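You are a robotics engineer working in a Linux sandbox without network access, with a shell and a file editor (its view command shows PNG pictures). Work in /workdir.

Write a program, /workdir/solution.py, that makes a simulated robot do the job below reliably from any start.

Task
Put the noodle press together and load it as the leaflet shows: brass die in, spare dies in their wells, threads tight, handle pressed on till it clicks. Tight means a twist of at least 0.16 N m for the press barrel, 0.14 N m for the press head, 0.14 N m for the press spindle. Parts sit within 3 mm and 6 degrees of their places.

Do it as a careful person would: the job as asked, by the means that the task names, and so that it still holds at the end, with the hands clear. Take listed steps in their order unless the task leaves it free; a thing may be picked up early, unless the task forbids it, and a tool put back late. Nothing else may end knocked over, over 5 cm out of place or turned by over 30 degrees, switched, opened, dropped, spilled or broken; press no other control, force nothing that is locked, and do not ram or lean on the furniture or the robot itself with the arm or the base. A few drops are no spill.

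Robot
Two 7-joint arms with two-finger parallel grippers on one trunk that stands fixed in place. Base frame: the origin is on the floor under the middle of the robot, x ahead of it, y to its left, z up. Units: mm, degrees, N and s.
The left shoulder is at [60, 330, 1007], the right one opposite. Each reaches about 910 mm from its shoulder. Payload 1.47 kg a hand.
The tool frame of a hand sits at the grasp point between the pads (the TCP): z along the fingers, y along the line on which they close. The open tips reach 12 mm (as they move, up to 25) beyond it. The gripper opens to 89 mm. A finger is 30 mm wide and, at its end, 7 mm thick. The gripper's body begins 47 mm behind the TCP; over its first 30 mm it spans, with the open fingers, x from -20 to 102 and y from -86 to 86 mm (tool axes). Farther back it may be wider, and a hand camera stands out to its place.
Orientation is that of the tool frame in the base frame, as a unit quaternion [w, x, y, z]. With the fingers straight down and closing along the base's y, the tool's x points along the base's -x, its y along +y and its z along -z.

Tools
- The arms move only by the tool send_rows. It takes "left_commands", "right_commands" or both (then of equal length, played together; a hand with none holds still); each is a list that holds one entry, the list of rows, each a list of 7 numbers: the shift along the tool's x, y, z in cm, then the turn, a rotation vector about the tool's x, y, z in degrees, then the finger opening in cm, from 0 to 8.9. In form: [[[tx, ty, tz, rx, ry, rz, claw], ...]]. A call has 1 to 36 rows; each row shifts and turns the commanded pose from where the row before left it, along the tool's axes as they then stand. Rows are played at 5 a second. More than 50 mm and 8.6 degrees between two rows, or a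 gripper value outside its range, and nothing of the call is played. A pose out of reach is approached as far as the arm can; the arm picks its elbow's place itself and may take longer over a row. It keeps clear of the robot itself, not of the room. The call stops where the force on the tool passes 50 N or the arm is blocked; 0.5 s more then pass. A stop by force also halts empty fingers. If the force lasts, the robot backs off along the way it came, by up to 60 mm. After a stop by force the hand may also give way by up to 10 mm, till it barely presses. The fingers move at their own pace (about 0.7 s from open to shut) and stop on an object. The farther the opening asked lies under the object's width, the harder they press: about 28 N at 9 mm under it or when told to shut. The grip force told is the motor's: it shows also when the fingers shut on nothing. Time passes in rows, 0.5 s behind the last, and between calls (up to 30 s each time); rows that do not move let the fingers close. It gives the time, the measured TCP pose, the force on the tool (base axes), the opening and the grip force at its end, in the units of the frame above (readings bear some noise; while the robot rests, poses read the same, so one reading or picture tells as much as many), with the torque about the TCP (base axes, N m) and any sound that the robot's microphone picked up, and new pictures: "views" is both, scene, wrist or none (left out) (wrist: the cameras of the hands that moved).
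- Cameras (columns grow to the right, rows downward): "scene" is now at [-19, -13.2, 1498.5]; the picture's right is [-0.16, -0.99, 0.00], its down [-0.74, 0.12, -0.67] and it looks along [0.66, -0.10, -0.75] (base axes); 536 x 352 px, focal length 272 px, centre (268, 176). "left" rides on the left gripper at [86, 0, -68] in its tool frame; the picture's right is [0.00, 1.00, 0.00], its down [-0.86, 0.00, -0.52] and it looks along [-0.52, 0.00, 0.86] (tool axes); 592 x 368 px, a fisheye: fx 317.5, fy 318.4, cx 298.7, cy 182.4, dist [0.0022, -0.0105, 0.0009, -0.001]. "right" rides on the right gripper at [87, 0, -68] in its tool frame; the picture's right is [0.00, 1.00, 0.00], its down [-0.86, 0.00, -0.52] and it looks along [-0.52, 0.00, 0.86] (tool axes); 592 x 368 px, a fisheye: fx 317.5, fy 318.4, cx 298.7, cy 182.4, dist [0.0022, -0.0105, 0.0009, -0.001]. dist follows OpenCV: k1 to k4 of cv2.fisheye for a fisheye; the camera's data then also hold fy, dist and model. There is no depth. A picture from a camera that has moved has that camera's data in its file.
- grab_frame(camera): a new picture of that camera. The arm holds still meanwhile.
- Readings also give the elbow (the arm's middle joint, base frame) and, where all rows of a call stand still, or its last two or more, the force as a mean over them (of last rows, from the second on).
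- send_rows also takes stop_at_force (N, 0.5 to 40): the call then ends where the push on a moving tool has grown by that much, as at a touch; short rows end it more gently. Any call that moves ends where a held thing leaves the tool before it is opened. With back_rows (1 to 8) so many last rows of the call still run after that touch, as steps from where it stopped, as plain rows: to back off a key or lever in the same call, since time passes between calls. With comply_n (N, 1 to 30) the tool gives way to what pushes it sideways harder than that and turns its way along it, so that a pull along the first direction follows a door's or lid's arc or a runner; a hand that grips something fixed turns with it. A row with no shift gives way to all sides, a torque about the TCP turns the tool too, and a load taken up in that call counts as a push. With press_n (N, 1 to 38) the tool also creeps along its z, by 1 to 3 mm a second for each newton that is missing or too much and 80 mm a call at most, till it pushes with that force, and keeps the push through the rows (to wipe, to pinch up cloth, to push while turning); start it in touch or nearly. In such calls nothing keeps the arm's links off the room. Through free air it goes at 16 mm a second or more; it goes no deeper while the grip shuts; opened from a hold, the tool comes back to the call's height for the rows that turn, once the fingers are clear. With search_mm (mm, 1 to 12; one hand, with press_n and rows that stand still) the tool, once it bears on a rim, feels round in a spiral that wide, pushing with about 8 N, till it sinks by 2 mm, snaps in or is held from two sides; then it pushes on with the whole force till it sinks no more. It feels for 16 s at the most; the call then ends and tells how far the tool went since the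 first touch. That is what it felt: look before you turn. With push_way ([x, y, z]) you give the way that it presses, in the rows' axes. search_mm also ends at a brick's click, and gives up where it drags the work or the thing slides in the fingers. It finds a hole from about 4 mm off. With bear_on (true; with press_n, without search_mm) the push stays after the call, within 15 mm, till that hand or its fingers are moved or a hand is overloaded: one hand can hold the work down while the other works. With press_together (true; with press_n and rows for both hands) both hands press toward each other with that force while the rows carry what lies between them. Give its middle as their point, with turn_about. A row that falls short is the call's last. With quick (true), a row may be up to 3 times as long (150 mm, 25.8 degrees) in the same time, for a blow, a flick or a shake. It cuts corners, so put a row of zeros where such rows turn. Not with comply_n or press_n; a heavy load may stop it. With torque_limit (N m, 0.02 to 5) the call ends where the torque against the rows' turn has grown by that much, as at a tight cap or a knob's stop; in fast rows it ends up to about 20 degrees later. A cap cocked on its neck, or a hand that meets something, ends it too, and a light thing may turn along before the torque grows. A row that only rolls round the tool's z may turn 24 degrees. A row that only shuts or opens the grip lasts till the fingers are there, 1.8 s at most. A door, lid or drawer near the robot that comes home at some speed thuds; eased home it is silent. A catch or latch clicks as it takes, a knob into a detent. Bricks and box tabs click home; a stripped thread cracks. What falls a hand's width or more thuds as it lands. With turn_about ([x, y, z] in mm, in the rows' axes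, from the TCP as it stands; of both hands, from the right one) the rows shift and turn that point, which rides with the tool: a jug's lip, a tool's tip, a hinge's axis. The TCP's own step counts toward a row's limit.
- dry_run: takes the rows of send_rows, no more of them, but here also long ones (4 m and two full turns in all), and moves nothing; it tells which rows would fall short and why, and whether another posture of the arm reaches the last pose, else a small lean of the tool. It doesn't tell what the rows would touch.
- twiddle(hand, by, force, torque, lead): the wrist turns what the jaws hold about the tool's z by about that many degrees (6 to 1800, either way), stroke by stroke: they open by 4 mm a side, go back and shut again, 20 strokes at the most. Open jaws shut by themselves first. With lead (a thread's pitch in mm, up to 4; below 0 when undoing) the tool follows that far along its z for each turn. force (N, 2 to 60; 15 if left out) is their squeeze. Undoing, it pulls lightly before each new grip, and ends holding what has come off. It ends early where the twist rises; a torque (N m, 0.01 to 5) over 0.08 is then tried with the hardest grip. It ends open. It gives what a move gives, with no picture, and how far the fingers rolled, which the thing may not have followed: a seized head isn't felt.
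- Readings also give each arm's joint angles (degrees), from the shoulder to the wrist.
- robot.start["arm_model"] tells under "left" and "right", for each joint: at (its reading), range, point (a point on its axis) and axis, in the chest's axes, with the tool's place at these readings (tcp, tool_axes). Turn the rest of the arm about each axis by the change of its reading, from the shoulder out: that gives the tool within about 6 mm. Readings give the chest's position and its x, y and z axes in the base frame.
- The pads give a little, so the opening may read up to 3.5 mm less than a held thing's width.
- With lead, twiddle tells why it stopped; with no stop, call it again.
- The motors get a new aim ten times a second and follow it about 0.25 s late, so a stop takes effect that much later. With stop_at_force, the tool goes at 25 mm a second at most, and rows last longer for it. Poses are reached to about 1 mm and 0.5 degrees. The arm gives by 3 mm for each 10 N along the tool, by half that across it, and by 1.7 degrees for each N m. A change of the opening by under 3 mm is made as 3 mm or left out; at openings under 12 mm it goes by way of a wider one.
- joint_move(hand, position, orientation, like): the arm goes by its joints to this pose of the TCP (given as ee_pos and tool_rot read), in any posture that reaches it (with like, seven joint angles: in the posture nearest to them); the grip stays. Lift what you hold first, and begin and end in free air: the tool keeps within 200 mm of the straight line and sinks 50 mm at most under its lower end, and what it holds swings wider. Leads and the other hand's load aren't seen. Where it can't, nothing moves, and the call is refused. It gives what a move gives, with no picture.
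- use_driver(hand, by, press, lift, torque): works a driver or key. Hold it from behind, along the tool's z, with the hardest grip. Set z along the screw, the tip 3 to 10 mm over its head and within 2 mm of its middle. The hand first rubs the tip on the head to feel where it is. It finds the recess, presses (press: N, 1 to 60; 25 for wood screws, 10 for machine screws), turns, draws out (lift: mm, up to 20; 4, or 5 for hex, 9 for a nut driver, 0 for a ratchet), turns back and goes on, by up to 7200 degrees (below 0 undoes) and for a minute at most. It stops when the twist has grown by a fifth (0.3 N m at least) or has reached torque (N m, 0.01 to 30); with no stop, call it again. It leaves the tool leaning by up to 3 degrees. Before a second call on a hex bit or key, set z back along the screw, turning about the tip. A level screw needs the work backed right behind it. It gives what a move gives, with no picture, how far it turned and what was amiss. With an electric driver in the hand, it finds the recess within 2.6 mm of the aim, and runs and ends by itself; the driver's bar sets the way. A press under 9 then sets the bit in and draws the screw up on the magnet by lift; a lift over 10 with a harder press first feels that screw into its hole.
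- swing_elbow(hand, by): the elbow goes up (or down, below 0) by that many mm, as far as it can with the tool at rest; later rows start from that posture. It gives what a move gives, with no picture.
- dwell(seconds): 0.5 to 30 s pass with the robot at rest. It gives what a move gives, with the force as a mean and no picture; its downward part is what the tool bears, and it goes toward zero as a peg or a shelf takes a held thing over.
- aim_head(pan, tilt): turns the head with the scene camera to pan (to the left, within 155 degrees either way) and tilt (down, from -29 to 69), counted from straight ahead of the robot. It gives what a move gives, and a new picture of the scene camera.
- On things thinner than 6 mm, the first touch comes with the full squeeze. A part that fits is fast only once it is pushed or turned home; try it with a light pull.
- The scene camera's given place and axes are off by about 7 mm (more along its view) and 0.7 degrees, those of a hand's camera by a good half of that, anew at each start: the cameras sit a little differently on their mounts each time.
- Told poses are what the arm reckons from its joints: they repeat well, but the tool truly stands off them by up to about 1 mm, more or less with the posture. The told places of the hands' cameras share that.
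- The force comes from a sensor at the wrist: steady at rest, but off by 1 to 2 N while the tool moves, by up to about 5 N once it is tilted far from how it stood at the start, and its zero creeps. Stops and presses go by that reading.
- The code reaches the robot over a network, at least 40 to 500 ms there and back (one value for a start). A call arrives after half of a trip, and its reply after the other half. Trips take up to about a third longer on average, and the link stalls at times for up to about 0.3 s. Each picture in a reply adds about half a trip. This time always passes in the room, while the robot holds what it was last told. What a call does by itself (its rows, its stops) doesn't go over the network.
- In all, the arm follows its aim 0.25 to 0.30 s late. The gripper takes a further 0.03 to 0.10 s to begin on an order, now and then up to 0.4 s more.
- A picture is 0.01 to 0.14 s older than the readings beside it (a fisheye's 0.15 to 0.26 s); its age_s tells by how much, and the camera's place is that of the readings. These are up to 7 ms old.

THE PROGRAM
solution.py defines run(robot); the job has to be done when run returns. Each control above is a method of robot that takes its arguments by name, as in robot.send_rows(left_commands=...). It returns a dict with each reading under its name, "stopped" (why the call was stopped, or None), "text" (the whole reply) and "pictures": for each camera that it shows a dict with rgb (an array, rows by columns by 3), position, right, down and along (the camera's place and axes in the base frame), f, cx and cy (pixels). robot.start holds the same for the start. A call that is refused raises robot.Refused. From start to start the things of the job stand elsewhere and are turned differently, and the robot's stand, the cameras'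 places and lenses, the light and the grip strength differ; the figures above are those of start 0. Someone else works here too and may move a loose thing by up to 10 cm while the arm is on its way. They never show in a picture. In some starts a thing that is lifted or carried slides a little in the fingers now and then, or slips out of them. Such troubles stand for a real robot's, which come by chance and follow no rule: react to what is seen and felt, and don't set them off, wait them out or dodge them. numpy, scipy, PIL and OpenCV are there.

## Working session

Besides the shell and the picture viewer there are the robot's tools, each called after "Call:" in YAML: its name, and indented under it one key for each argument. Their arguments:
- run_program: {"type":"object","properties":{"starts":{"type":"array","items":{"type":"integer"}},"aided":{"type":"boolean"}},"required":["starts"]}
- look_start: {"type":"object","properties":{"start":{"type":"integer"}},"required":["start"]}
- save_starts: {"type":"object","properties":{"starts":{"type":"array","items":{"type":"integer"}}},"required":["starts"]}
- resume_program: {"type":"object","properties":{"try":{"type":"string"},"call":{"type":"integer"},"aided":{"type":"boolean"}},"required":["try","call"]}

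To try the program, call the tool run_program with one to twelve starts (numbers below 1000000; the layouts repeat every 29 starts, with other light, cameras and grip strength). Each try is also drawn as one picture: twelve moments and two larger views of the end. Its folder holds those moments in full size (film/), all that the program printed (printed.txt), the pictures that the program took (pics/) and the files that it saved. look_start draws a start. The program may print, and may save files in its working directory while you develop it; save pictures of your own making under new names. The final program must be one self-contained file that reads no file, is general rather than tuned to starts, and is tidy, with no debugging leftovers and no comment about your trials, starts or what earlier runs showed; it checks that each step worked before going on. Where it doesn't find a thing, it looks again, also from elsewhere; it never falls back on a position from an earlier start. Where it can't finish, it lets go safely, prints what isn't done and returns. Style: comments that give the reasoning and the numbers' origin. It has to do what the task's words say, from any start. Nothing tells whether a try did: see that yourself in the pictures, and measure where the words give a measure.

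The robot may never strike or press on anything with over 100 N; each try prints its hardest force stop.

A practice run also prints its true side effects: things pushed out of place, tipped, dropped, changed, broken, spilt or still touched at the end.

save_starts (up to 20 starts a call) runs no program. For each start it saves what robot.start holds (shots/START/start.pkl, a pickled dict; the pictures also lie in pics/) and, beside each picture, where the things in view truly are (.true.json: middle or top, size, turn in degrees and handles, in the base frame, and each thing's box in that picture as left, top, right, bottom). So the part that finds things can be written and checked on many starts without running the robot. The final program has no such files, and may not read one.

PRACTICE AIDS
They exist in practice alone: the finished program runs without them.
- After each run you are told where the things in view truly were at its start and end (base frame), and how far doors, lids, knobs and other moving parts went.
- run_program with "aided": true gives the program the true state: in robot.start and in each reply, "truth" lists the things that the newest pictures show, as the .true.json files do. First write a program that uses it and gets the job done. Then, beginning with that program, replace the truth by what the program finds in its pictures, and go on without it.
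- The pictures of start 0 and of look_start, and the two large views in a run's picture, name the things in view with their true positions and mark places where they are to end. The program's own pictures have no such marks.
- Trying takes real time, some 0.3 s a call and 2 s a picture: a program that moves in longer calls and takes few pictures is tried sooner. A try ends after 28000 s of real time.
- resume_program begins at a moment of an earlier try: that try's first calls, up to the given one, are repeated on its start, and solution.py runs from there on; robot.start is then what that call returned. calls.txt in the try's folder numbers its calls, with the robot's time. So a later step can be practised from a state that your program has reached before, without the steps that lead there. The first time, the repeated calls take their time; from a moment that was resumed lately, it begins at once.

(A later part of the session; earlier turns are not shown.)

```bash
cd /workdir; cat src/b_arm.py
```

```text
class Arm:
    # By the arm model the wrist lies 247 mm behind the TCP and 76 mm off the tool's axis, and is
    # at most 649 mm from the shoulder.  The last 15 mm are slow and soft, so they are not used.
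    STRETCH = 634
    ROLL = 155      # the last joint turns 175 degrees either way from the arm's own plane

    def __init__(self, robot, side):
        self.robot, self.side = robot, side
        self.sign = 1 if side == "left" else -1
        start = robot.start
        self.shoulder = (np.array(start["chest position"]) + np.array(start["chest axes"]).T
                         @ start["arm_model"][side]["point"][0])
        self.mount = np.zeros(6)    # the camera's shift and turn against its told place
        self.hold = None
        self.heard = []
        self.take(start)
        self.gap = self.read("finger_gap")
        self.sync()

    def take(self, reply):
        self.reply = reply
        if reply.get("heard"):
            self.heard.append(str(reply["heard"]))

    def read(self, key):
        return np.array(self.reply[f"{self.side}_{key}"], float)

    def measured(self):
        w, x, y, z = self.read("tool_rot")
        return self.read("ee_pos"), Rotation.from_quat([x, y, z, w]).as_matrix()

    def sync(self):
        """Count further rows from the measured pose, which cancels the arm's sag."""
        self.aim = self.measured()

    def radial(self, point):
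        return bearing(point - self.shoulder)

    def now(self):
        p, axes = self.measured()
        heading = self.radial(p) + wrap(bearing(axes[:, 1]) + 90 - self.radial(p))
        return Pose(p, heading, np.degrees(np.arctan2(axes[2, 0], -axes[2, 2])))

    def reaches(self, pose):
        z = pose.axes[:, 2]
        wrist = pose.p - 247 * z - self.shoulder
        stretch = np.hypot(wrist @ z, np.linalg.norm(np.cross(wrist, z)) - 76)
        return stretch <= self.STRETCH and abs(pose.heading - self.radial(pose.p)) <= self.ROLL

    def play(self, poses, gap=None, rest=0, **options):
        """One row for each pose, then `rest` still rows.  Returns why it stopped, or None."""
        self.gap = self.gap if gap is None else gap
        rows, (p, axes) = [], self.aim
        for pose in poses:
            # The robot rounds shifts to 0.1 mm; rounding here keeps that from adding up.
            shift = np.round(axes.T @ (pose.p - p), 1)
            turn = np.round(rotvec(axes.T @ pose.axes), 2)
            rows.append([*(shift / 10).tolist(), *turn.tolist(), float(self.gap) / 10])
            p, axes = p + axes @ shift, axes @ turned(turn)
        rows += [[0.0] * 6 + [float(self.gap) / 10]] * rest
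        self.aim = p, axes
        for first in range(0, len(rows), 36):
            commands = {f"{self.side}_commands": [rows[first:first + 36]]}
            self.take(self.robot.send_rows(**commands, **options))
            if self.reply["stopped"]:
                self.sync()
                break
        return self.reply["stopped"]

    def aimed(self):
        p, axes = self.aim
        near = self.now().heading
        return Pose(p, near + wrap(bearing(axes[:, 1]) + 90 - near),
                    np.degrees(np.arctan2(axes[2, 0], -axes[2, 2])))

    @staticmethod
    def between(ways, step):
        """Poses along `ways` that are at most `step` mm and 7.5 degrees apart."""
        poses = []
        for a, b in zip(ways, ways[1:]):
            angle = np.hypot(b.heading - a.heading, b.lean - a.lean)
            count = int(np.ceil(max(np.linalg.norm(b.p - a.p) / step, angle / 7.5, 1e-6)))
            poses += [a.toward(b, (i + 1) / count) for i in range(count)]
        return poses

    def move(self, *ways, step=35, rest=1, **options):
        return self.play(self.between([self.aimed(), *ways], step), rest=rest, **options)

    def go(self, *ways, **options):
        """A move through free air, which has to arrive."""
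        stopped = self.move(*ways, **options)
        off = np.linalg.norm(self.measured()[0] - ways[-1].p)
        self.sync()
        if stopped or off > 6:
            raise Trouble(f"the {self.side} hand did not arrive ({stopped or f'{off:.0f} mm off'})")

    def settle(self, pose):
        """Take out what the last move left, down to the joints' dead band."""
        for _ in range(2):
            self.sync()
            if np.linalg.norm(self.aim[0] - pose.p) > 0.5:
                self.move(pose)

    def grip(self, gap):
        self.play([], gap=gap, rest=3)
        return float(self.read("finger_gap"))

    def unwind(self, pose):
        """Go by the joints, into the posture with the elbow up and the last joint mid-range."""
        x, y, z, w = Rotation.from_matrix(pose.axes).as_quat().tolist()
        radial = float(self.radial(pose.p))
        like = [-self.sign * radial, 35, 0, 90, 0, 55, self.sign * (pose.heading - radial)]
        self.take(self.robot.joint_move(hand=self.side, position=pose.p.tolist(),
                                        orientation=[w, x, y, z], like=[float(a) for a in like]))
        self.sync()

    def twist(self, axis):
        """Torque on the tool about the upright line through `axis`."""
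        lever = (self.read("ee_pos") - axis) / 1000
        return self.read("torque")[2] + np.cross(lever, self.read("mean force"))[2]

    def look(self, tag=""):
        return View(self, self.robot.grab_frame(camera=self.side)["pictures"][self.side])


def hand_balls(gap):
    """The hand as balls (x, y, z, radius) in tool axes: fingers, links, body, camera, wrist."""
    half, end = gap / 2, tip(gap)
    side = [(x, half + r, end - back, r) for x in (-11.5, 0, 11.5)
            for back, r in ((3.5, 3.5), (14, 6), (26, 6), (38, 7))]
    side += [(0, half + 18, end - 55, 15), (0, max(half + 32, 46), -54, 16)]
    side += [(0, 26, z, r) for z, r in ((-76, 30), (-105, 34), (-130, 37))]
    side += [(-45, 10, -92, 14), (-45, 10, -112, 14), (0, 14, -172, 40)]
    middle = [(93, 0, -82, 21), (60, 0, -110, 14), (0, 0, -205, 48), (0, 0, -255, 70)]
    return np.array(side + [(x, -y, z, r) for x, y, z, r in side] + middle, float)


def load_balls(hold):
    """A held part as balls in tool axes."""
    part, (ahead, left, up) = PARTS[hold.name], tool(0, hold.lean)
    if hold.name == "handle":
        return np.array([[*(hold.foot + 10 * up + s * ahead), 11] for s in range(-46, 47, 23)])
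    ring = [(part.radius - 5) * (c * ahead + s * left) for c, s, _ in map(unit, range(0, 360, 45))]
    return np.array([[*(hold.foot + h * up + r), 5] for r in ring for h in (5, part.height - 5)])


class Bench:
    """What is known of the table: the things on it and how far the press has grown."""

    def __init__(self):
        self.table = 735.0      # only the first guess; the fit on the stand measures it
        self.axis = None        # x, y of the stand's middle
        self.yaw = 0.0          # of the stand's own x
        self.loose = {}         # part -> x, y, and the direction of the handle's bar
        self.holder = None
        self.leaflet = None     # the ends of its lower front edge, right one first
        self.done = []

    def point(self, xy, height=0.0):
        return np.array([xy[0], xy[1], self.table + height])

    def target(self, name, height):
        x, y = WELLS.get(name, (0, 0))
        return self.point(self.axis, height) + x * unit(self.yaw) + y * unit(self.yaw + 90)

    def posts(self, skip):
        """Everything round as upright cylinders (x, y, radius, foot, top)."""
        posts = [(*self.axis, 42, 0, 52), (*self.axis, 28, 0, 60)] if self.axis is not None else []
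        for name in self.done:
            part = PARTS[name]
            radius = BAR if name == "handle" else part.radius
            posts.append((*self.target(name, 0)[:2], radius, part.home, part.home + part.height))
        for name, (x, y, way) in self.loose.items():
            part = PARTS[name]
            if name != skip:
                posts += [(*((x, y) + along * unit(way)[:2]), part.radius, 0, part.height)
                          for along in (range(-46, 47, 23) if name == "handle" else [0])]
        if self.holder is not None and skip != "spindle":
            posts.append((*self.holder, HOLDER[0], 0, HOLDER[1]))
        return np.array(posts).reshape(-1, 5)

    def clearance(self, pose, balls, skip=None):
        """The least distance from these balls to anything on the table but `skip`."""
        centre, radius = pose.p + balls[:, :3] @ pose.axes.T, balls[:, 3]
        height, posts = centre[:, 2] - self.table, self.posts(skip)
        beside = np.linalg.norm(centre[:, None, :2] - posts[:, :2], axis=2) - posts[:, 2]
        over = np.maximum(height[:, None] - posts[:, 4], posts[:, 3] - height[:, None])
        if self.axis is not None:
            local = np.abs((centre - self.point(self.axis)) @ turned(self.yaw * UP))
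            beside = np.c_[beside, (local[:, :2] - PLATE[:2]).max(1)]
            over = np.c_[over, height - PLATE[2] - 4]
        gaps = np.where((beside > 0) & (over > 0), np.hypot(beside, over), np.maximum(beside, over))
        if self.leaflet is not None:
            # The card is a tent, 265 mm high, whose front leans back by 20 degrees.
            a, b = map(self.point, self.leaflet)
            way = bearing(b - a)
            along, front = (centre - a) @ unit(way), (centre - a) @ unit(way + 90)
            gaps = np.c_[gaps, np.max([0.94 * front + 0.34 * height, -along,
                                       along - np.linalg.norm(b - a), height - 265], axis=0)]
        # The wrist's bulk is no concern for the table, but the low camera and the links are.
        upper = radius > 10
        return min((gaps.min(1, initial=999) - radius).min(), (height - radius)[upper].min(initial=999))
```

```bash
cd /workdir; cat src/d_job.py
```

```text
class Plan(NamedTuple):
    arm: Arm
    hold: Hold
    take: float         # heading at the pick
    opening: float
    put: float          # heading at the press
    sweep: float        # how far the hand turns there, clockwise from `put`


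class Job:
    CARRY = 110         # over the barrel, the tallest loose thing, wherever it has been put

    def __init__(self, robot):
        self.bench = Bench()
        self.arms = [Arm(robot, "left"), Arm(robot, "right")]
        self.eyes = Eyes(self.bench)
        self.twists = {}
        self.busy = None

    # ---- moving about ----

    def home(self, arm):
        return Pose(self.bench.point((540, arm.sign * 420), 240), 0.0, 20.0)

    def use(self, arm):
        """Only one arm is over the work at a time."""
        if self.busy not in (None, arm):
            self.park(self.busy)
        self.busy = arm

    def park(self, arm):
        self.travel(arm, self.home(arm))
        if np.abs(arm.read("joint angles")[[2, 4]]).max() > 40:
            arm.unwind(self.home(arm))

    def travel(self, arm, goal, gap=None):
        """Up, across and down, as low as clears everything."""
        balls = hand_balls(max(arm.gap, gap or 0) if arm.hold is None else PARTS[arm.hold.name].width)
        if arm.hold is not None:
            balls = np.vstack([balls, load_balls(arm.hold)])
        skip = arm.hold and arm.hold.name
        start = arm.now()

        def raised(pose, height):
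            lowest = (pose.p[2] + balls[:, :3] @ pose.axes[2] - balls[:, 3]).min()
            pose = pose.moved(max(0, self.bench.table + height - lowest) * UP)
            for _ in range(40):     # the reach shrinks with height: draw in as far as needed
                if arm.reaches(pose):
                    break
                pose = pose.moved(-5 * unit(arm.radial(pose.p)))
            return pose

        def room(pose):
            return self.bench.clearance(pose, balls, skip)

        for height in range(self.CARRY, 330, 20):
            up, over = raised(start, height), raised(goal, height)
            legs = [([start, up], min(15, room(start) - 2)), ([up, over], 18),
                    ([over, goal], min(15, room(goal) - 2))]
            if all(room(pose) >= need for ways, need in legs for pose in arm.between(ways, 15)):
                ways = [way for way, last in zip((up, over, goal), (start, up, over))
                        if way is goal or np.abs(np.r_[way.p - last.p, way.heading - last.heading,
                                                       way.lean - last.lean]).max() > 1]
                return arm.go(*ways, gap=gap, rest=2)
        raise Trouble(f"no free way for the {arm.side} hand")

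    def viewpoint(self, arm, point, distance, swing=0, lean=20):
        """A pose that has `point` a little above the middle of the picture, off the fingers."""
        for more in range(0, 50, 5):
            heading = arm.radial(point) + swing
            axes = tool(heading, lean + more)
            camera = point - distance * axes @ (-0.45, 0, 0.89)
            pose = Pose(camera - axes @ (86, 0, -68), heading, lean + more)
            if arm.reaches(pose) and self.bench.clearance(pose, hand_balls(89)) > 20:
                return pose
        return None

    # ---- finding things ----

    def survey(self):
        """Both cameras look down on their halves of the table."""
        views = []
        for arm in self.arms:
            self.use(arm)
            for y in (350, 190, 30):
                pose = Pose(self.bench.point((600, arm.sign * y - 50), 265), 0.0, 38.0)
                self.travel(arm, pose, gap=89)
                views.append(arm.look("survey"))
        self.eyes.scan(views)

    def calibrate(self, arm):
        """Views of the stand from several sides and heights fix the camera's true mounting."""
        self.use(arm)
        views = []
        for distance, swing, lean in ((300, 0, 15), (240, 60, 25), (220, 20, 45), (215, 0, 15), (240, -60, 25)):
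            pose = self.viewpoint(arm, self.bench.point(self.bench.axis, 10), distance, swing, lean)
            if pose is not None:
                self.travel(arm, pose, gap=60)
                views.append(arm.look("calibrate"))
        self.eyes.calibrate(arm, views)

    # ---- planning ----

    def put_headings(self, arm, hold):
        """(cost, first heading, sweep) for the work at the press, or None."""
        part, bench = PARTS[hold.name], self.bench
        balls = hand_balls(part.width + 12)
        radial = arm.radial(bench.target(hold.name, 0))
        if hold.name in WELLS:
            # The wrist has to lean away from the tall press, so the camera's side faces outward.
            outward = radial + wrap(bench.yaw + 90 * np.sign(WELLS[hold.name][1]) - radial)
            options = [(abs(off) / 5, outward + off, 0) for off in range(-50, 51, 10)]
        elif part.pitch:
            options = [((120 - sweep) / 8, radial + sweep / 2, sweep) for sweep in (120, 100, 80)]
        elif hold.name == "handle":
            options = [(0, radial + 52, 104)]   # a square comes round every 90 degrees
        else:
            options = [(abs(off) / 5, radial + off, 0) for off in (0, 20, -20)]
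        for option in sorted(options):
            _, first, sweep = option
            poses = [hold.pose(bench.target(hold.name, height), first - turn)
                     for turn in {0, sweep / 2, sweep} for height in (part.rest, part.rim + 20)]
            # The fingers are meant to come close to the press; the rest of the hand is not.
            if all(arm.reaches(pose) and bench.clearance(pose, balls[balls[:, 3] > 10], hold.name) > 12
                   and (hold.name not in WELLS or bench.clearance(pose, balls[balls[:, 2] < 15], hold.name) > 3)
                   for pose in poses):
                return option
        return None

    def take_headings(self, arm, hold, near):
        """(cost, heading, opening) for the pick, or None.  Headings close to `near` are liked."""
        part, (x, y, way) = PARTS[hold.name], self.bench.loose[hold.name]
        foot = self.bench.point((x, y))
        radial = arm.radial(foot)
        if hold.name == "handle":
            # Jaws that close askew swing the bar into line, which lets a far one be reached.
            options = [(abs(skew) + abs(heading + skew - radial) / 20, heading + skew,
                        min(89, 46 + 0.9 * abs(skew)))
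                       for heading in (radial + wrap(way - radial), radial + wrap(way + 180 - radial))
                       for skew in range(-40, 41, 10)]
        else:
            options = [(abs(off - near) / 8, radial + off, part.width + 16) for off in range(-150, 151, 10)]
        best = None
        for cost, heading, opening in sorted(options):
            if best is not None and cost >= best[0]:
                break
            pose = hold.pose(foot, heading)
            poses = [pose, pose.moved((part.height - part.low + 15) * UP)]
            if all(map(arm.reaches, poses)):
                room = min(self.bench.clearance(at, hand_balls(opening), hold.name) for at in poses)
                cost += 2 * max(0, 14 - room)
                if room > 3 and (best is None or cost < best[0]):
                    best = cost, heading, opening
        return best

    def plan(self, name):
        """The hand, lean and headings that serve both at the pick and at the press.  The far
        places are only reached with a leaning tool, and a part keeps its lean in the hand."""
        best = (np.inf, None)
        for arm in self.arms:
            across = max(0, -arm.sign * (self.bench.loose[name][1] - self.bench.axis[1]))
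            for size in range(10, 56, 3):
                cost = size + across / 10
                if cost >= best[0]:
                    break
                hold = Hold.planned(name, -size if name in WELLS else size)
                put = self.put_headings(arm, hold)
                if put is None:
                    continue
                near = put[1] - arm.radial(self.bench.target(name, 0)) if name in WELLS else 0
                take = self.take_headings(arm, hold, near)
                if take is not None and cost + put[0] + take[0] < best[0]:
                    best = cost + put[0] + take[0], Plan(arm, hold, *take[1:], *put[1:])
        if best[1] is None:
            raise Trouble(f"no way to grip the {name}")
        return best[1]

    # ---- picking and placing ----

    def pick(self, name):
        part, bench = PARTS[name], self.bench
        arm = self.plan(name).arm
        self.use(arm)
        pose = self.viewpoint(arm, bench.point(bench.loose[name]), 260)
        self.travel(arm, pose, gap=89)
        self.eyes.scan([arm.look("find " + name)])
        plan = self.plan(name)
        arm = plan.arm
        self.use(arm)
        rise = (part.height - part.low + 15) * UP
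        self.travel(arm, plan.hold.pose(bench.point(bench.loose[name]), plan.take).moved(rise), gap=plan.opening)
        self.eyes.locate(arm.look("hover " + name), name)
        pose = plan.hold.pose(bench.point(bench.loose[name]), plan.take)
        if arm.move(pose.moved(rise * 0.8), pose, step=5, stop_at_force=6):
            raise Trouble(f"the fingers met something on their way down to the {name}")
        arm.settle(pose)
        # Rigid parts get the full squeeze.  Dough dents from 7 N; 5 mm under its width is 3 N.
        width = arm.grip(part.width - 5 if name == "dough" else 0)
        note("gripped", arm, name, width)
        arm.look("gripped " + name)
        p, axes = arm.measured()
        foot = axes.T @ (bench.point(bench.loose[name]) - p)
        arm.hold = Hold(name, arm.now().lean, foot * (1, 0, 1))
        arm.go(pose.moved(max(rise[2], HOLDER[1] + 10 if name == "spindle" else 0) * UP), step=8, rest=2)
        note("lifted", arm, name)
        arm.look("lifted " + name)
        del bench.loose[name]
        return plan

    def bring(self, plan):
        """Carry the part to just over its opening, checking both on the way."""
        arm, name, bench = plan.arm, plan.hold.name, self.bench
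        part = PARTS[name]
        back = 0 if name in WELLS else 45
        self.travel(arm, arm.hold.pose(bench.target(name, part.rim + 25), plan.put).moved(-back * unit(plan.put)))
        view = arm.look("bring " + name)
        self.eyes.refit(view)
        arm.hold = self.eyes.in_hand(view, arm.hold)
        arm.go(*(arm.hold.pose(bench.target(name, part.rim + over), plan.put) for over in (18, 6)), step=20, rest=2)
        arm.settle(arm.hold.pose(bench.target(name, part.rim + 6), plan.put))
        arm.look("over " + name)

    def foot_height(self, arm):
        p, axes = arm.measured()
        return (p + axes @ arm.hold.foot)[2] - self.bench.table

    def lower(self, plan, height, force=4):
        """Let the part down until it touches or its foot is at `height`; tells where it is."""
        arm = plan.arm
        goal = arm.hold.pose(self.bench.target(plan.hold.name, height), arm.aimed().heading)
        arm.move(goal, step=1.5, stop_at_force=force)
        note("lowered", arm, plan.hold.name, self.foot_height(arm))
        return self.foot_height(arm)

    def let_go(self, arm):
        name, part = arm.hold.name, PARTS[arm.hold.name]
        arm.grip(part.width + 12)
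        arm.hold = None
        arm.sync()
        arm.go(arm.now().moved((part.height - part.low + 12) * UP), step=12, rest=2)
        arm.look("done " + name)

    def set_in(self, name):
        part = PARTS[name]
        plan = self.pick(name)
        self.bring(plan)
        height = self.lower(plan, part.rest - (3 if name in WELLS else 0))
        self.let_go(plan.arm)

    # ---- threads ----

    def arc(self, arm, height, headings, pitch=0):
        """Poses that turn the held part about the press's axis and follow its thread down."""
        return [arm.hold.pose(self.bench.target("", height - pitch * (headings[0] - heading) / 360), heading)
                for heading in headings[1:]]

    @staticmethod
    def spaced(first, last, step):
        return np.linspace(first, last, int(np.ceil(abs(last - first) / step)) + 1)

    def regrip(self, plan, height):
        """Open, swing back to the start of a stroke and close; tells the torque reading's zero."""
        arm = plan.arm
        arm.grip(PARTS[plan.hold.name].width + 12)
        arm.sync()
        arm.play(self.arc(arm, height, self.spaced(arm.now().heading, plan.put + 0.01, 7.5)), rest=2)
        arm.sync()
        zero = arm.twist(self.bench.target("", 0))
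        arm.move(arm.hold.pose(self.bench.target("", height), plan.put), rest=0, gap=arm.gap)
        arm.grip(0)
        return zero

    def screw_on(self, name):
        part = PARTS[name]
        plan = self.pick(name)
        arm = plan.arm
        self.bring(plan)
        height = self.lower(plan, part.rest - 5) - 1.5
        turned_by = 0
        while turned_by < 360 * (part.rest - part.home) / part.pitch + 400:
            headings = self.spaced(plan.put, plan.put - plan.sweep, 7)
            stopped = arm.play(self.arc(arm, height, headings, part.pitch), torque_limit=0.13)
            angle = plan.put - arm.now().heading
            turned_by += angle
            height -= part.pitch * angle / 360
            note("stroke", arm, name, turned_by, self.foot_height(arm), height)
            zero = self.regrip(plan, height)
            note("regrip", arm, name, zero)
            if stopped and turned_by > 360:
                break
        twists = []
        for heading in self.spaced(plan.put, plan.put - 70, 5)[1:]:
            arm.play(self.arc(arm, height, [0, heading]), rest=3)
            twists.append(arm.twist(self.bench.target("", 0)) - zero)
            if twists[-1] > 1.9 * part.tight:
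                break
        note("tight", arm, name, np.round(twists, 3))
        self.twists[name] = max(twists)
        self.let_go(arm)

    # ---- handle ----

    def fit_handle(self, name):
        part = PARTS[name]
        plan = self.pick(name)
        arm = plan.arm
        self.bring(plan)
        height = self.lower(plan, part.rest - 4, force=3)
        for heading in self.spaced(plan.put, plan.put - plan.sweep, 4)[1:]:
            if self.foot_height(arm) < height - 1.5 or height < part.rim - 6:
                break
            arm.play(self.arc(arm, height - 3, [0, heading]), rest=2)
            note("feel", arm, name, self.foot_height(arm), arm.twist(self.bench.target("", 0)))
        self.lower(plan, part.rest - 4, force=6)
        self.let_go(arm)
        self.click(plan)

    def click(self, plan):
        """The pads slide on the hub at about 20 N, so the shut fingertips push on its top."""
        arm = plan.arm
        top = self.bench.target("", PARTS["handle"].rest + PARTS["handle"].height)
        heading = arm.radial(top)
        for lean in range(8, 50, 2):    # leaning, they touch with their low edge
            pose = Pose(top - tool(heading, lean) @ (-14, 0, tip(0)), heading, lean)
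            if arm.reaches(pose.moved(15 * UP)):
                break
        arm.go(pose.moved(12 * UP), gap=0, rest=3)
        arm.move(pose.moved(-6 * UP), step=1.5, stop_at_force=4)
        note("touch", arm, "handle", arm.now().p - pose.p)
        for _ in range(14):
            force = arm.read("mean force" if f"{arm.side}_mean force" in arm.reply else "contact_force")
            arm.move(arm.aimed().moved(force * (0.3, 0.3, 0) - 3 * UP), rest=3)
            note("push", arm, "handle")
            if any("snap" in sound for sound in arm.heard) or arm.read("mean force")[2] > 40:
                break
        arm.move(pose.moved(15 * UP), step=10)
        arm.sync()

    # ---- the whole job ----

    def work(self):
        for arm in self.arms:
            arm.unwind(self.home(arm))
        self.survey()
        for arm in self.arms[::-1]:
            self.calibrate(arm)
        for name, part in PARTS.items():
            step = self.screw_on if part.pitch else self.fit_handle if name == "handle" else self.set_in
            for attempt in range(4):
                try:
                    step(name)
                    break
                except Trouble as trouble:
                    print(f"{name}: {trouble}")
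                    arm = self.busy
                    note("trouble", arm, name)
                    arm.look("trouble " + name)
                    if arm.hold is not None and arm.read("finger_gap") > 15:
                        return
                    arm.hold = None
                    arm.sync()
                    arm.move(arm.now().moved(30 * UP), gap=70, rest=4)
                    arm.look("after " + name)
                    self.eyes.scan([])
                    if TRUE[name]["tilt"] > 10 or abs(TRUE[name]["foot_top_z"][0] - 735) > 3:
                        return
            self.bench.done.append(name)
        pose = self.viewpoint(self.busy, self.bench.target("", 60), 330)
        if pose:
            self.travel(self.busy, pose, gap=89)
            self.busy.look("end")
        self.park(self.busy)


def run(robot):
    Job(robot).work()
```

```bash
cd /workdir; cat src/dev_aided.py src/dev_truth.py build.sh; cat dev/lib.py; cat dev/t8.py; cat dev/t5.py
```

```text
import pickle
LOG = open("log.txt", "w", buffering=1)
np.set_printoptions(suppress=True, precision=2, linewidth=200)
LONG = {"stand": "noodle press stand", "barrel": "press barrel", "dough": "dough roll", "piston": "press piston",
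        "head": "press head", "spindle": "press spindle", "handle": "press handle"}
SHORT = {v: k for k, v in LONG.items()}
TRUE = {}
COUNT = [0]


class View:
    def __init__(self, arm, pic):
        self.arm, self.pic = arm, pic


def _look(self, tag=""):
    r = self.robot.grab_frame(camera=self.side)
    pic = r["pictures"][self.side]
    truth = {SHORT.get(t["name"], t["name"]): t for t in r.get("truth", [])}
    TRUE.update(truth)
    COUNT[0] += 1
    f = f"v{COUNT[0]:03d}_{self.side[0]}_{tag.replace(' ', '_')}"
    cv2.imwrite(f + ".png", pic["rgb"][..., ::-1])
    pickle.dump(dict(pic={k: v for k, v in pic.items() if k != "rgb"}, truth=truth, known=dict(TRUE), side=self.side, tag=tag,
                     tcp=self.measured(), gap=float(self.read("finger_gap")), hold=self.hold and tuple(self.hold),
                     done=list(JOB[0].bench.done), mount=self.mount), open(f + ".pkl", "wb"))
    name = tag.partition(" ")[2]
    if name in truth:
        t = truth[name]
        extra = ""
        if self.hold is not None:
            p, axes = self.measured()
            c = p + axes @ (self.hold.foot + PARTS[name].height / 2 * tool(0, self.hold.lean)[2])
            extra = f"true-believed {np.array(t['centre']) - c}"
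        print(f"   {f} TRUE {t['centre']} yaw {t['yaw']} tilt {t['tilt']} {t['foot_top_z']} {extra}", file=LOG)
    v = View(self, pic)
    v.truth = truth
    return v


Arm.look = _look
JOB = []
_init = Job.__init__


def _job_init(self, robot):
    JOB.append(self)
    TRUE.update({SHORT.get(t["name"], t["name"]): t for t in robot.start.get("truth", [])})
    _init(self, robot)


Job.__init__ = _job_init


def note(tag, arm, name, *more):
    r = arm.reply
    print(f"{tag} {name} t{r['t']:.0f} {arm.side[0]} h{arm.now().heading:.0f} l{arm.now().lean:.0f} d{arm.measured()[0] - arm.aim[0]} "
          f"F{arm.read('contact_force')} Tz{arm.read('torque')[2]} g{arm.read('finger_gap')}/{arm.read('finger_force')}",
          *[np.round(m, 3) for m in more], (r["stopped"] or "")[:70], r.get("heard") or "", file=LOG)
class Eyes:
    def __init__(self, bench):
        self.bench = bench

    def scan(self, views):
        b = self.bench
        for n, t in TRUE.items():
            c = np.array(t["centre"])
            if n in PARTS and n not in b.done:
                if n in b.loose and np.hypot(*(c[:2] - b.loose[n][:2])) > 3: print("MOVED", n, b.loose[n], c)
                b.loose[n] = np.array([c[0], c[1], t["yaw"]])
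            if n == "spindle" and b.holder is None: b.holder = c[:2]
            if n == "stand": b.axis, b.yaw = c[:2], t["yaw"] + 90
            if n == "leaflet":
                way = t["yaw"] + 180
                b.leaflet = [(c + 96.5 * unit(way + 90) + s * 210 * unit(way))[:2] for s in (-1, 1)]

    def calibrate(self, arm, views): pass

    def locate(self, view, name): self.scan([])

    def refit(self, view):
        t = TRUE["stand"]
        self.bench.axis, self.bench.yaw = np.array(t["centre"][:2]), t["yaw"] + 90

    def in_hand(self, view, hold):
        t = view.truth.get(hold.name)
        if t is None: raise Trouble("held part not seen")
        p, axes = view.arm.measured()
        foot = axes.T @ (np.array(t["centre"]) - p) - PARTS[hold.name].height / 2 * tool(0, hold.lean)[2]
        if np.linalg.norm(foot - hold.foot) > 15: raise Trouble("dropped")
        if np.linalg.norm(foot - hold.foot) > 2:
            print("SLID", foot - hold.foot)
            return hold._replace(foot=foot * (1, 0, 1))
        return hold
#!/bin/bash
# usage: build.sh truth|dev|final
cd /workdir
case $1 in
 truth) cat src/a_head.py src/b_arm.py src/dev_truth.py src/d_job.py src/dev_aided.py > solution.py;;
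esac
python3 -m py_compile solution.py
import pickle, glob, time, sys, os
for f in os.environ.get('MODS','a_head c_view').split(): exec(compile(open(f'/workdir/new/{f}.py').read(), f, 'exec'))
np.set_printoptions(suppress=True, precision=2, linewidth=200)
NONE = np.zeros((0, 8))
def load(f, mount=np.zeros(6)):
    d = pickle.load(open(f, 'rb')); pic = dict(d['pic']); pic['rgb'] = cv2.imread(f[:-3] + 'png')[..., ::-1]
    v = View(pic, d['tcp'][0], d['gap'], mount); v.d = d; v.f = f
    return v
def views(run, pat, mounts=None):
    return [load(f, mounts[f.split('/')[-1][5]] if mounts else np.zeros(6)) for f in sorted(glob.glob(f'/workdir/runs/{run}/v*{pat}.pkl'))]
def draw(v, items, sc=2, crop=None, text=''):
    im = cv2.resize(np.ascontiguousarray(v.picture['rgb'][..., ::-1]), None, fx=sc, fy=sc, interpolation=cv2.INTER_CUBIC)
    allp=[]
    for name, spot, *others in items:
        e = finger_edges(v.gap)[::3] if isinstance(name,str) and name=='fingers' else v.visible(SHAPES[name] if isinstance(name,str) else name, spot, others[0] if others else NONE, 3)[0]
        for u in v.traced(e, spot)[0]:
            cv2.circle(im, (int(round((u.real + .5) * sc - .5)), int(round((u.imag + .5) * sc - .5))), 1, (255, 255, 0), -1); allp.append(u)
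    if crop:
        c=np.mean(allp)*sc if allp else 300+200j; im=cv2.copyMakeBorder(im,crop,crop,crop,crop,0); im=im[int(c.imag)+crop//2:int(c.imag)+crop//2+crop,int(c.real)+crop//2:int(c.real)+crop//2+crop].copy()
    t=v.f[14:-4].replace('start','')
    for i,s in enumerate([t,text]):
        cv2.putText(im, s, (3, 13+15*i), 0, .42, (0, 0, 0), 3); cv2.putText(im, s, (3, 13+15*i), 0, .42, (0, 255, 255), 1)
    return im
def sheet(ims, cols, out='/tmp/m.png'):
    ims=list(ims)
    while len(ims) % cols: ims.append(0 * ims[0])
    cv2.imwrite(out, np.vstack([np.hstack(ims[i:i + cols]) for i in range(0, len(ims), cols)]))
def true_spot(t, name):
    h = 60 if name == 'stand' else PARTS[name].height
    return Spot.at(np.array(t['centre']) - h / 2 * UP, t['yaw'] + (90 if name == 'stand' else 0))
RUNS=[f'028_start{i}' for i in range(100,112)]
from lib import *
M=pickle.load(open('mounts.pkl','rb'))
ims=[]
for run in ['025_start0','025_start18','016_start0','025_start21']:
  for v in views(run,'_bring_*',{s:M[run,s] for s in 'lr'})+views(run,'_done_*',{s:M[run,s] for s in 'lr'}):
    kind,_,name=v.d['tag'].partition(' ')
    if name not in v.d['truth']: continue
    b=Bench(); K=v.d['known']; b.stand=true_spot(K['stand'],'stand')
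    for n in PARTS:
        if n in v.d['done']: b.done[n]=Spot.at((*WELLS.get(n,(0,0)),PARTS[n].home))
        elif n!=name: b.loose[n]=true_spot(K[n],n)
    T=true_spot(v.d['truth'][name],name)
    S=Sight(b.press(),[v],np.vstack([b.tubes('stand'),T.tubes(SHAPES[name])]))
    st=S.track(b.stand.moved((2,-2,1)),6,[3,3,2,0,0,1]); e=st.foot-b.stand.foot
    out=f'{run[4:]:8s}{kind:6s}{name:11s} stand {e} {S.likeness(st)[0]:.2f} '
    if kind=='bring':
        B=v.hand.axes[:,[0,2,1]]; P=Sight(SHAPES[name],[v],NONE)
        for sp in ([3,3,0,0,0,0],[3,3,0,0,0,3]):
            sp=list(sp)
            if name=='handle': T=P.refine(T,[0,0,0,0,0,5])
            h=P.track(T.moved((1.5,0,-1.5)),8,sp,B); d=h.foot-T.foot
            out+=f'| rel {d-e} {h.tilt:.1f} {P.likeness(h)[0]:.2f} '
        ims.append(draw(v,[(name,h),(b.press(),st,S.others)],1))
    else:
        b.stand=st; P=Sight(SHAPES[name],[v],b.tubes())
        h0=Spot(b.target(name,PARTS[name].home),T.axes)
        h,_=P.search([h0],lattice([-1,0,1],[-1,0,1],np.arange(-6,20,1.)))
        h=P.refine(h,[.3,.3,3,0,0,3*(name=='handle')])
        out+=f'| off {h.foot-h0.foot} true {T.foot-h0.foot+e} {np.round(P.likeness(h),2)}'
    print(out)
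sheet(ims[:12],3)
from lib import *
from scipy.ndimage import median_filter, gaussian_filter, maximum_filter
M0=pickle.load(open('m0.pkl','rb'))
LOOKS={'brass die':(.78,-.06,.01,-.26),'barrel':(.64,-.32,.02,.07),'dough':(.72,.26,.13,.31),'piston':(.9,-.24,-.6,-.38),'head':(.78,-.87,.38,.32),'spindle':(.41,-.3,.09,.26),'handle':(.58,-.36,-.12,-.17),'black die':(.88,-.57,.15,.46),'silver die':(.8,.38,.18,.51),'holder':(.7,-.66,-.12,-.06)}
XS,YS=np.arange(400,1100,3.),np.arange(-600,600,3.)
ims=[]
for run in RUNS[int(sys.argv[1])::2]:
    t0=time.time()
    V=views(run,'_survey',{s:M0[run,s] for s in 'lr'})
    K=V[-1].d['known']; T={n:true_spot(K[n],n) for n in PARTS}; T['holder']=Spot.at((765,-365,735))
    G=lattice(XS,YS,[735+8]).reshape(len(XS),len(YS),3)
    med=np.ma.median(np.ma.stack([v.tints(G) for v in V]),0).filled(0)
    ground=cv2.medianBlur(np.uint8(np.clip(med*100+128,0,255)),45)/100-1.28
    D=cv2.GaussianBlur(np.linalg.norm((med-ground)*(.6,1,1),axis=2),(0,0),2)
    pk=(D==maximum_filter(D,15))&(D>.08)
    st=true_spot(K['stand'],'stand')
    C=G[pk]-8*UP; dv=D[pk]
    keep=(C[:,0]>490)&(C[:,0]<950)&((np.abs((C-st.foot)@st.axes)[:,:2]>PLATE[:2]).any(1))
    C=C[keep];dv=dv[keep]
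    im=np.uint8(np.clip(D*600,0,255)); ims.append(im[::-1,::-1])
    sh=lattice(*[np.arange(-30,31,3.)]*2,[0]); H=[]
    for c in C:
        near=sorted(V,key=lambda v:np.linalg.norm(v.eye-c))[:4]
        for name,(typ,*col) in LOOKS.items():
            poses=[Spot.at(c,w) for w in (range(0,180,12) if name=='handle' else [0])]
            sc=np.array([likeness(near,name,p,NONE,sh,1.5,4.)[0] for p in poses]); i,j=np.unravel_index(sc.argmax(),sc.shape)
            if sc.max()<.5*typ: continue
            sp=refine(V,name,poses[i].moved(sh[j]),NONE,[3,3,0,0,0,5*(name=='handle')],reaches=(3,2))
            lk=likeness(V,name,sp,NONE)[0][0]; cd=np.linalg.norm((tint(V,name,sp)-col)*(.5,1,1))
            d={n:np.linalg.norm((t.foot-sp.foot)[:2]) for n,t in T.items()}; n=min(d,key=d.get)
            H.append((name,lk/typ-cd,lk,cd,d[name]<6,n if d[n]<40 else str(sp.foot[:2].astype(int))))
    print(run,len(C),'far',max(np.linalg.norm((C-t.foot)[:,:2],axis=1).min() for t in T.values()).round(0),'weakest',min(dv[np.linalg.norm((C-t.foot)[:,:2],axis=1).argmin()] for t in T.values()).round(2),round(time.time()-t0,1))
    s=''
    for name in LOOKS:
        good=max([h for h in H if h[0]==name and h[4]],key=lambda h:h[1],default=(0,-9)); bad=max([h for h in H if h[0]==name and not h[4]],key=lambda h:h[1],default=(0,-9,0,0,0,''))
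        s+=f' {name[:4]} {good[1]:.2f}/{bad[1]:.2f}{bad[5][:4]}'
    print(s)
sheet(ims,3,f'/tmp/m{sys.argv[1]}.png')
```

```bash
cd /workdir; cat dev/t2.py dev/t3.py; ls runs | tail -30; ls runs/028_start100 | head -70; cat runs/028_start100/log.txt | head -40
```

```text
from lib import *
def fit(scene, spread, reaches):
    """scene(x) -> [(view, edges(), spot)]"""
    spread=np.array(spread,float); x=np.zeros(len(spread))
    for reach in reaches:
        found=[view.snap(edges(),spot,reach) for view,edges,spot in scene(x)]
        def misses(x):
            return np.concatenate([((view.project(spot.place(points))-pixels)*across.conj()).real for (view,_,spot),(points,pixels,across) in zip(scene(x),found)])
        for k in range(3):
            r=misses(x); J=np.array([(misses(x+.01*e)-r)/.01 for e in np.eye(len(x))])
            w=1/(1+(4*r/reach)**2); x=x-np.linalg.solve((J*w)@J.T+np.diag(spread**-2.),(J*w)@r+x/spread**2)
    return x,misses(x)
M={}
for run in RUNS:
  for side in 'lr':
    t0=time.time()
    V=views(run,f'_{side}_survey')
    shifts=lattice(*[np.arange(-8,8.1,1)]*2,np.arange(-12,12.1,1.5))
    sc=sum(v.agreement(finger_edges(v.gap)[::3],v.tool,-shifts@v.told.T,2,False)[0] for v in V)/len(finger_edges(60)[::3])/len(V)
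    m0=np.r_[shifts[sc.argmax()],0,0,0]
    def scene(x):
        for v in V: v.mounted(m0+np.r_[x,0,0,0])
        return [(v,lambda v=v:finger_edges(v.gap),v.tool) for v in V]
    x,r=fit(scene,[5,5,5],(5,3,2))
    m=m0+np.r_[x,0,0,0]; M[run,side]=m
    print(run,side,m0[:3],round(sc.max(),2),m[:3],np.median(np.abs(r)).round(2),len(r),round(time.time()-t0,1))
pickle.dump(M,open('m0.pkl','wb'))
from lib import *
M=pickle.load(open('m0.pkl','rb'))
XS,YS=np.arange(400,1100,3.),np.arange(-600,600,3.)
OUT={}
def track(V,name,spot,others,span,spread):
    shifts=lattice(*[np.arange(-span,span+.1,1.5)]*2,[0])
    spot=spot.moved(shifts[likeness(V,name,spot,others,shifts,1.5)[0].argmax()])
    return refine(V,name,spot,others,spread,reaches=(4,2.5,2))
for run in RUNS:
    t0=time.time()
    V=views(run,'_survey',{s:M[run,s] for s in 'lr'})
    G=lattice(XS,YS,[735+5]).reshape(len(XS),len(YS),3)
    med=np.ma.median(np.ma.stack([v.tints(G) for v in V]),0)
    green=(med[...,1]-med[...,0]>.35).filled(0); white=np.sign(med[...,2]-med[...,0]-.15).filled(0)
    s,i,j,way=stamp(green,3,[(0,PLATE[0]+12,PLATE[1]+12,-1),(0,*PLATE[:2],2),(*LABEL,-2)],range(-180,180,3))
    K=V[0].d['known']; T=true_spot(V[-1].d['truth'].get('stand') or K['stand'],'stand')
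    st=Spot.at((XS[i],YS[j],735),way)
    st2=refine(V,'stand',st,NONE,[5,5,0,0,0,3])
    s2,i,j,w2=stamp(white,3,[(15,15,210,1),(-15,15,210,-1)],range(-45,46))
    print(run,round(s,2),st2.foot-T.foot,round(wrap(st2.way-T.way),2),np.round(likeness(V,'stand',st2,NONE),2).ravel(),'leaf',round(s2,2),np.array([XS[i],YS[j],0])+96.5*unit(w2),round(w2-90),round(time.time()-t0,1))
    # calibration
    for side in 'rl':
        C=views(run,f'_{side}_calibrate',{side:M[run,side]})
        Ts=[true_spot(v.d['known']['stand'],'stand') for v in C]
        s0=st2
        if np.linalg.norm(Ts[-1].foot-T.foot)>1:
            print('  moved',[np.round(t.foot-T.foot)[:2] for t in Ts], np.array([likeness([v],'stand',track([v],'stand',st2,NONE,12,[3,3,3,0,0,1]),NONE)[0][0] for v in C]))
            if side=='r': continue
            s0=T=Ts[-1]
        m0=M[run,side]
        own=[track([v],'stand',s0,NONE,12,[3,3,3,0,0,1]) for v in C]
        def scene(x):
            at=Spot.at(s0.foot+x[6:9],s0.way+x[9])
            for v in C: v.mounted(m0+x[:6])
            return [(v,lambda v=v:v.visible('stand',at,NONE,2)[0],at) for v in C]+[(v,lambda v=v:finger_edges(v.gap),v.tool) for v in C]
        found=[v.snap(v.visible('stand',o,NONE,2)[0],o,2) for v,o in zip(C,own)]+[v.snap(finger_edges(v.gap),v.tool,2) for v in C]
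        x=fit(scene,[3,3,3,.5,.5,.5,5,5,5,1],(12,3,2,2),found)
        at=scene(x)[0][2]; OUT[run,side]=m0+x[:6]
        print('  ',side,x[:6],at.foot-T.foot,round(wrap(at.way-T.way),2),np.array([likeness([v],'stand',at,NONE)[0][0] for v in C]),np.abs([track([v],'stand',at,NONE,6,[3,3,0,0,0,1]).foot-at.foot for v in C]).max().round(2),round(time.time()-t0,1))
pickle.dump(OUT,open('m1.pkl','wb'))
013_start24
014_start24
015_start24
016_start0
016_start25
017_start0
018_start0
019_start25
020_start25
021_start25
022_start25
023_start25
024_start25
025_start0
025_start18
025_start21
025_start25
026_start25
028_start100
028_start101
028_start102
028_start103
028_start104
028_start105
028_start106
028_start107
028_start108
028_start109
028_start110
028_start111
calls.txt
film
film.png
log.txt
pics
printed.txt
solution.py
v001_l_survey.pkl
v001_l_survey.png
v002_l_survey.pkl
v002_l_survey.png
v003_l_survey.pkl
v003_l_survey.png
v004_l_survey.pkl
v004_l_survey.png
v005_r_survey.pkl
v005_r_survey.png
v006_r_survey.pkl
v006_r_survey.png
v007_r_survey.pkl
v007_r_survey.png
v008_r_survey.pkl
v008_r_survey.png
v009_r_calibrate.pkl
v009_r_calibrate.png
v010_r_calibrate.pkl
v010_r_calibrate.png
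v011_r_calibrate.pkl
v011_r_calibrate.png
v012_r_calibrate.pkl
v012_r_calibrate.png
v013_r_calibrate.pkl
v013_r_calibrate.png
v014_r_calibrate.pkl
v014_r_calibrate.png
v015_l_calibrate.pkl
v015_l_calibrate.png
v016_l_calibrate.pkl
v016_l_calibrate.png
v017_l_calibrate.pkl
v017_l_calibrate.png
v018_l_calibrate.pkl
v018_l_calibrate.png
v019_l_calibrate.pkl
v019_l_calibrate.png
v020_l_calibrate.pkl
v020_l_calibrate.png
```

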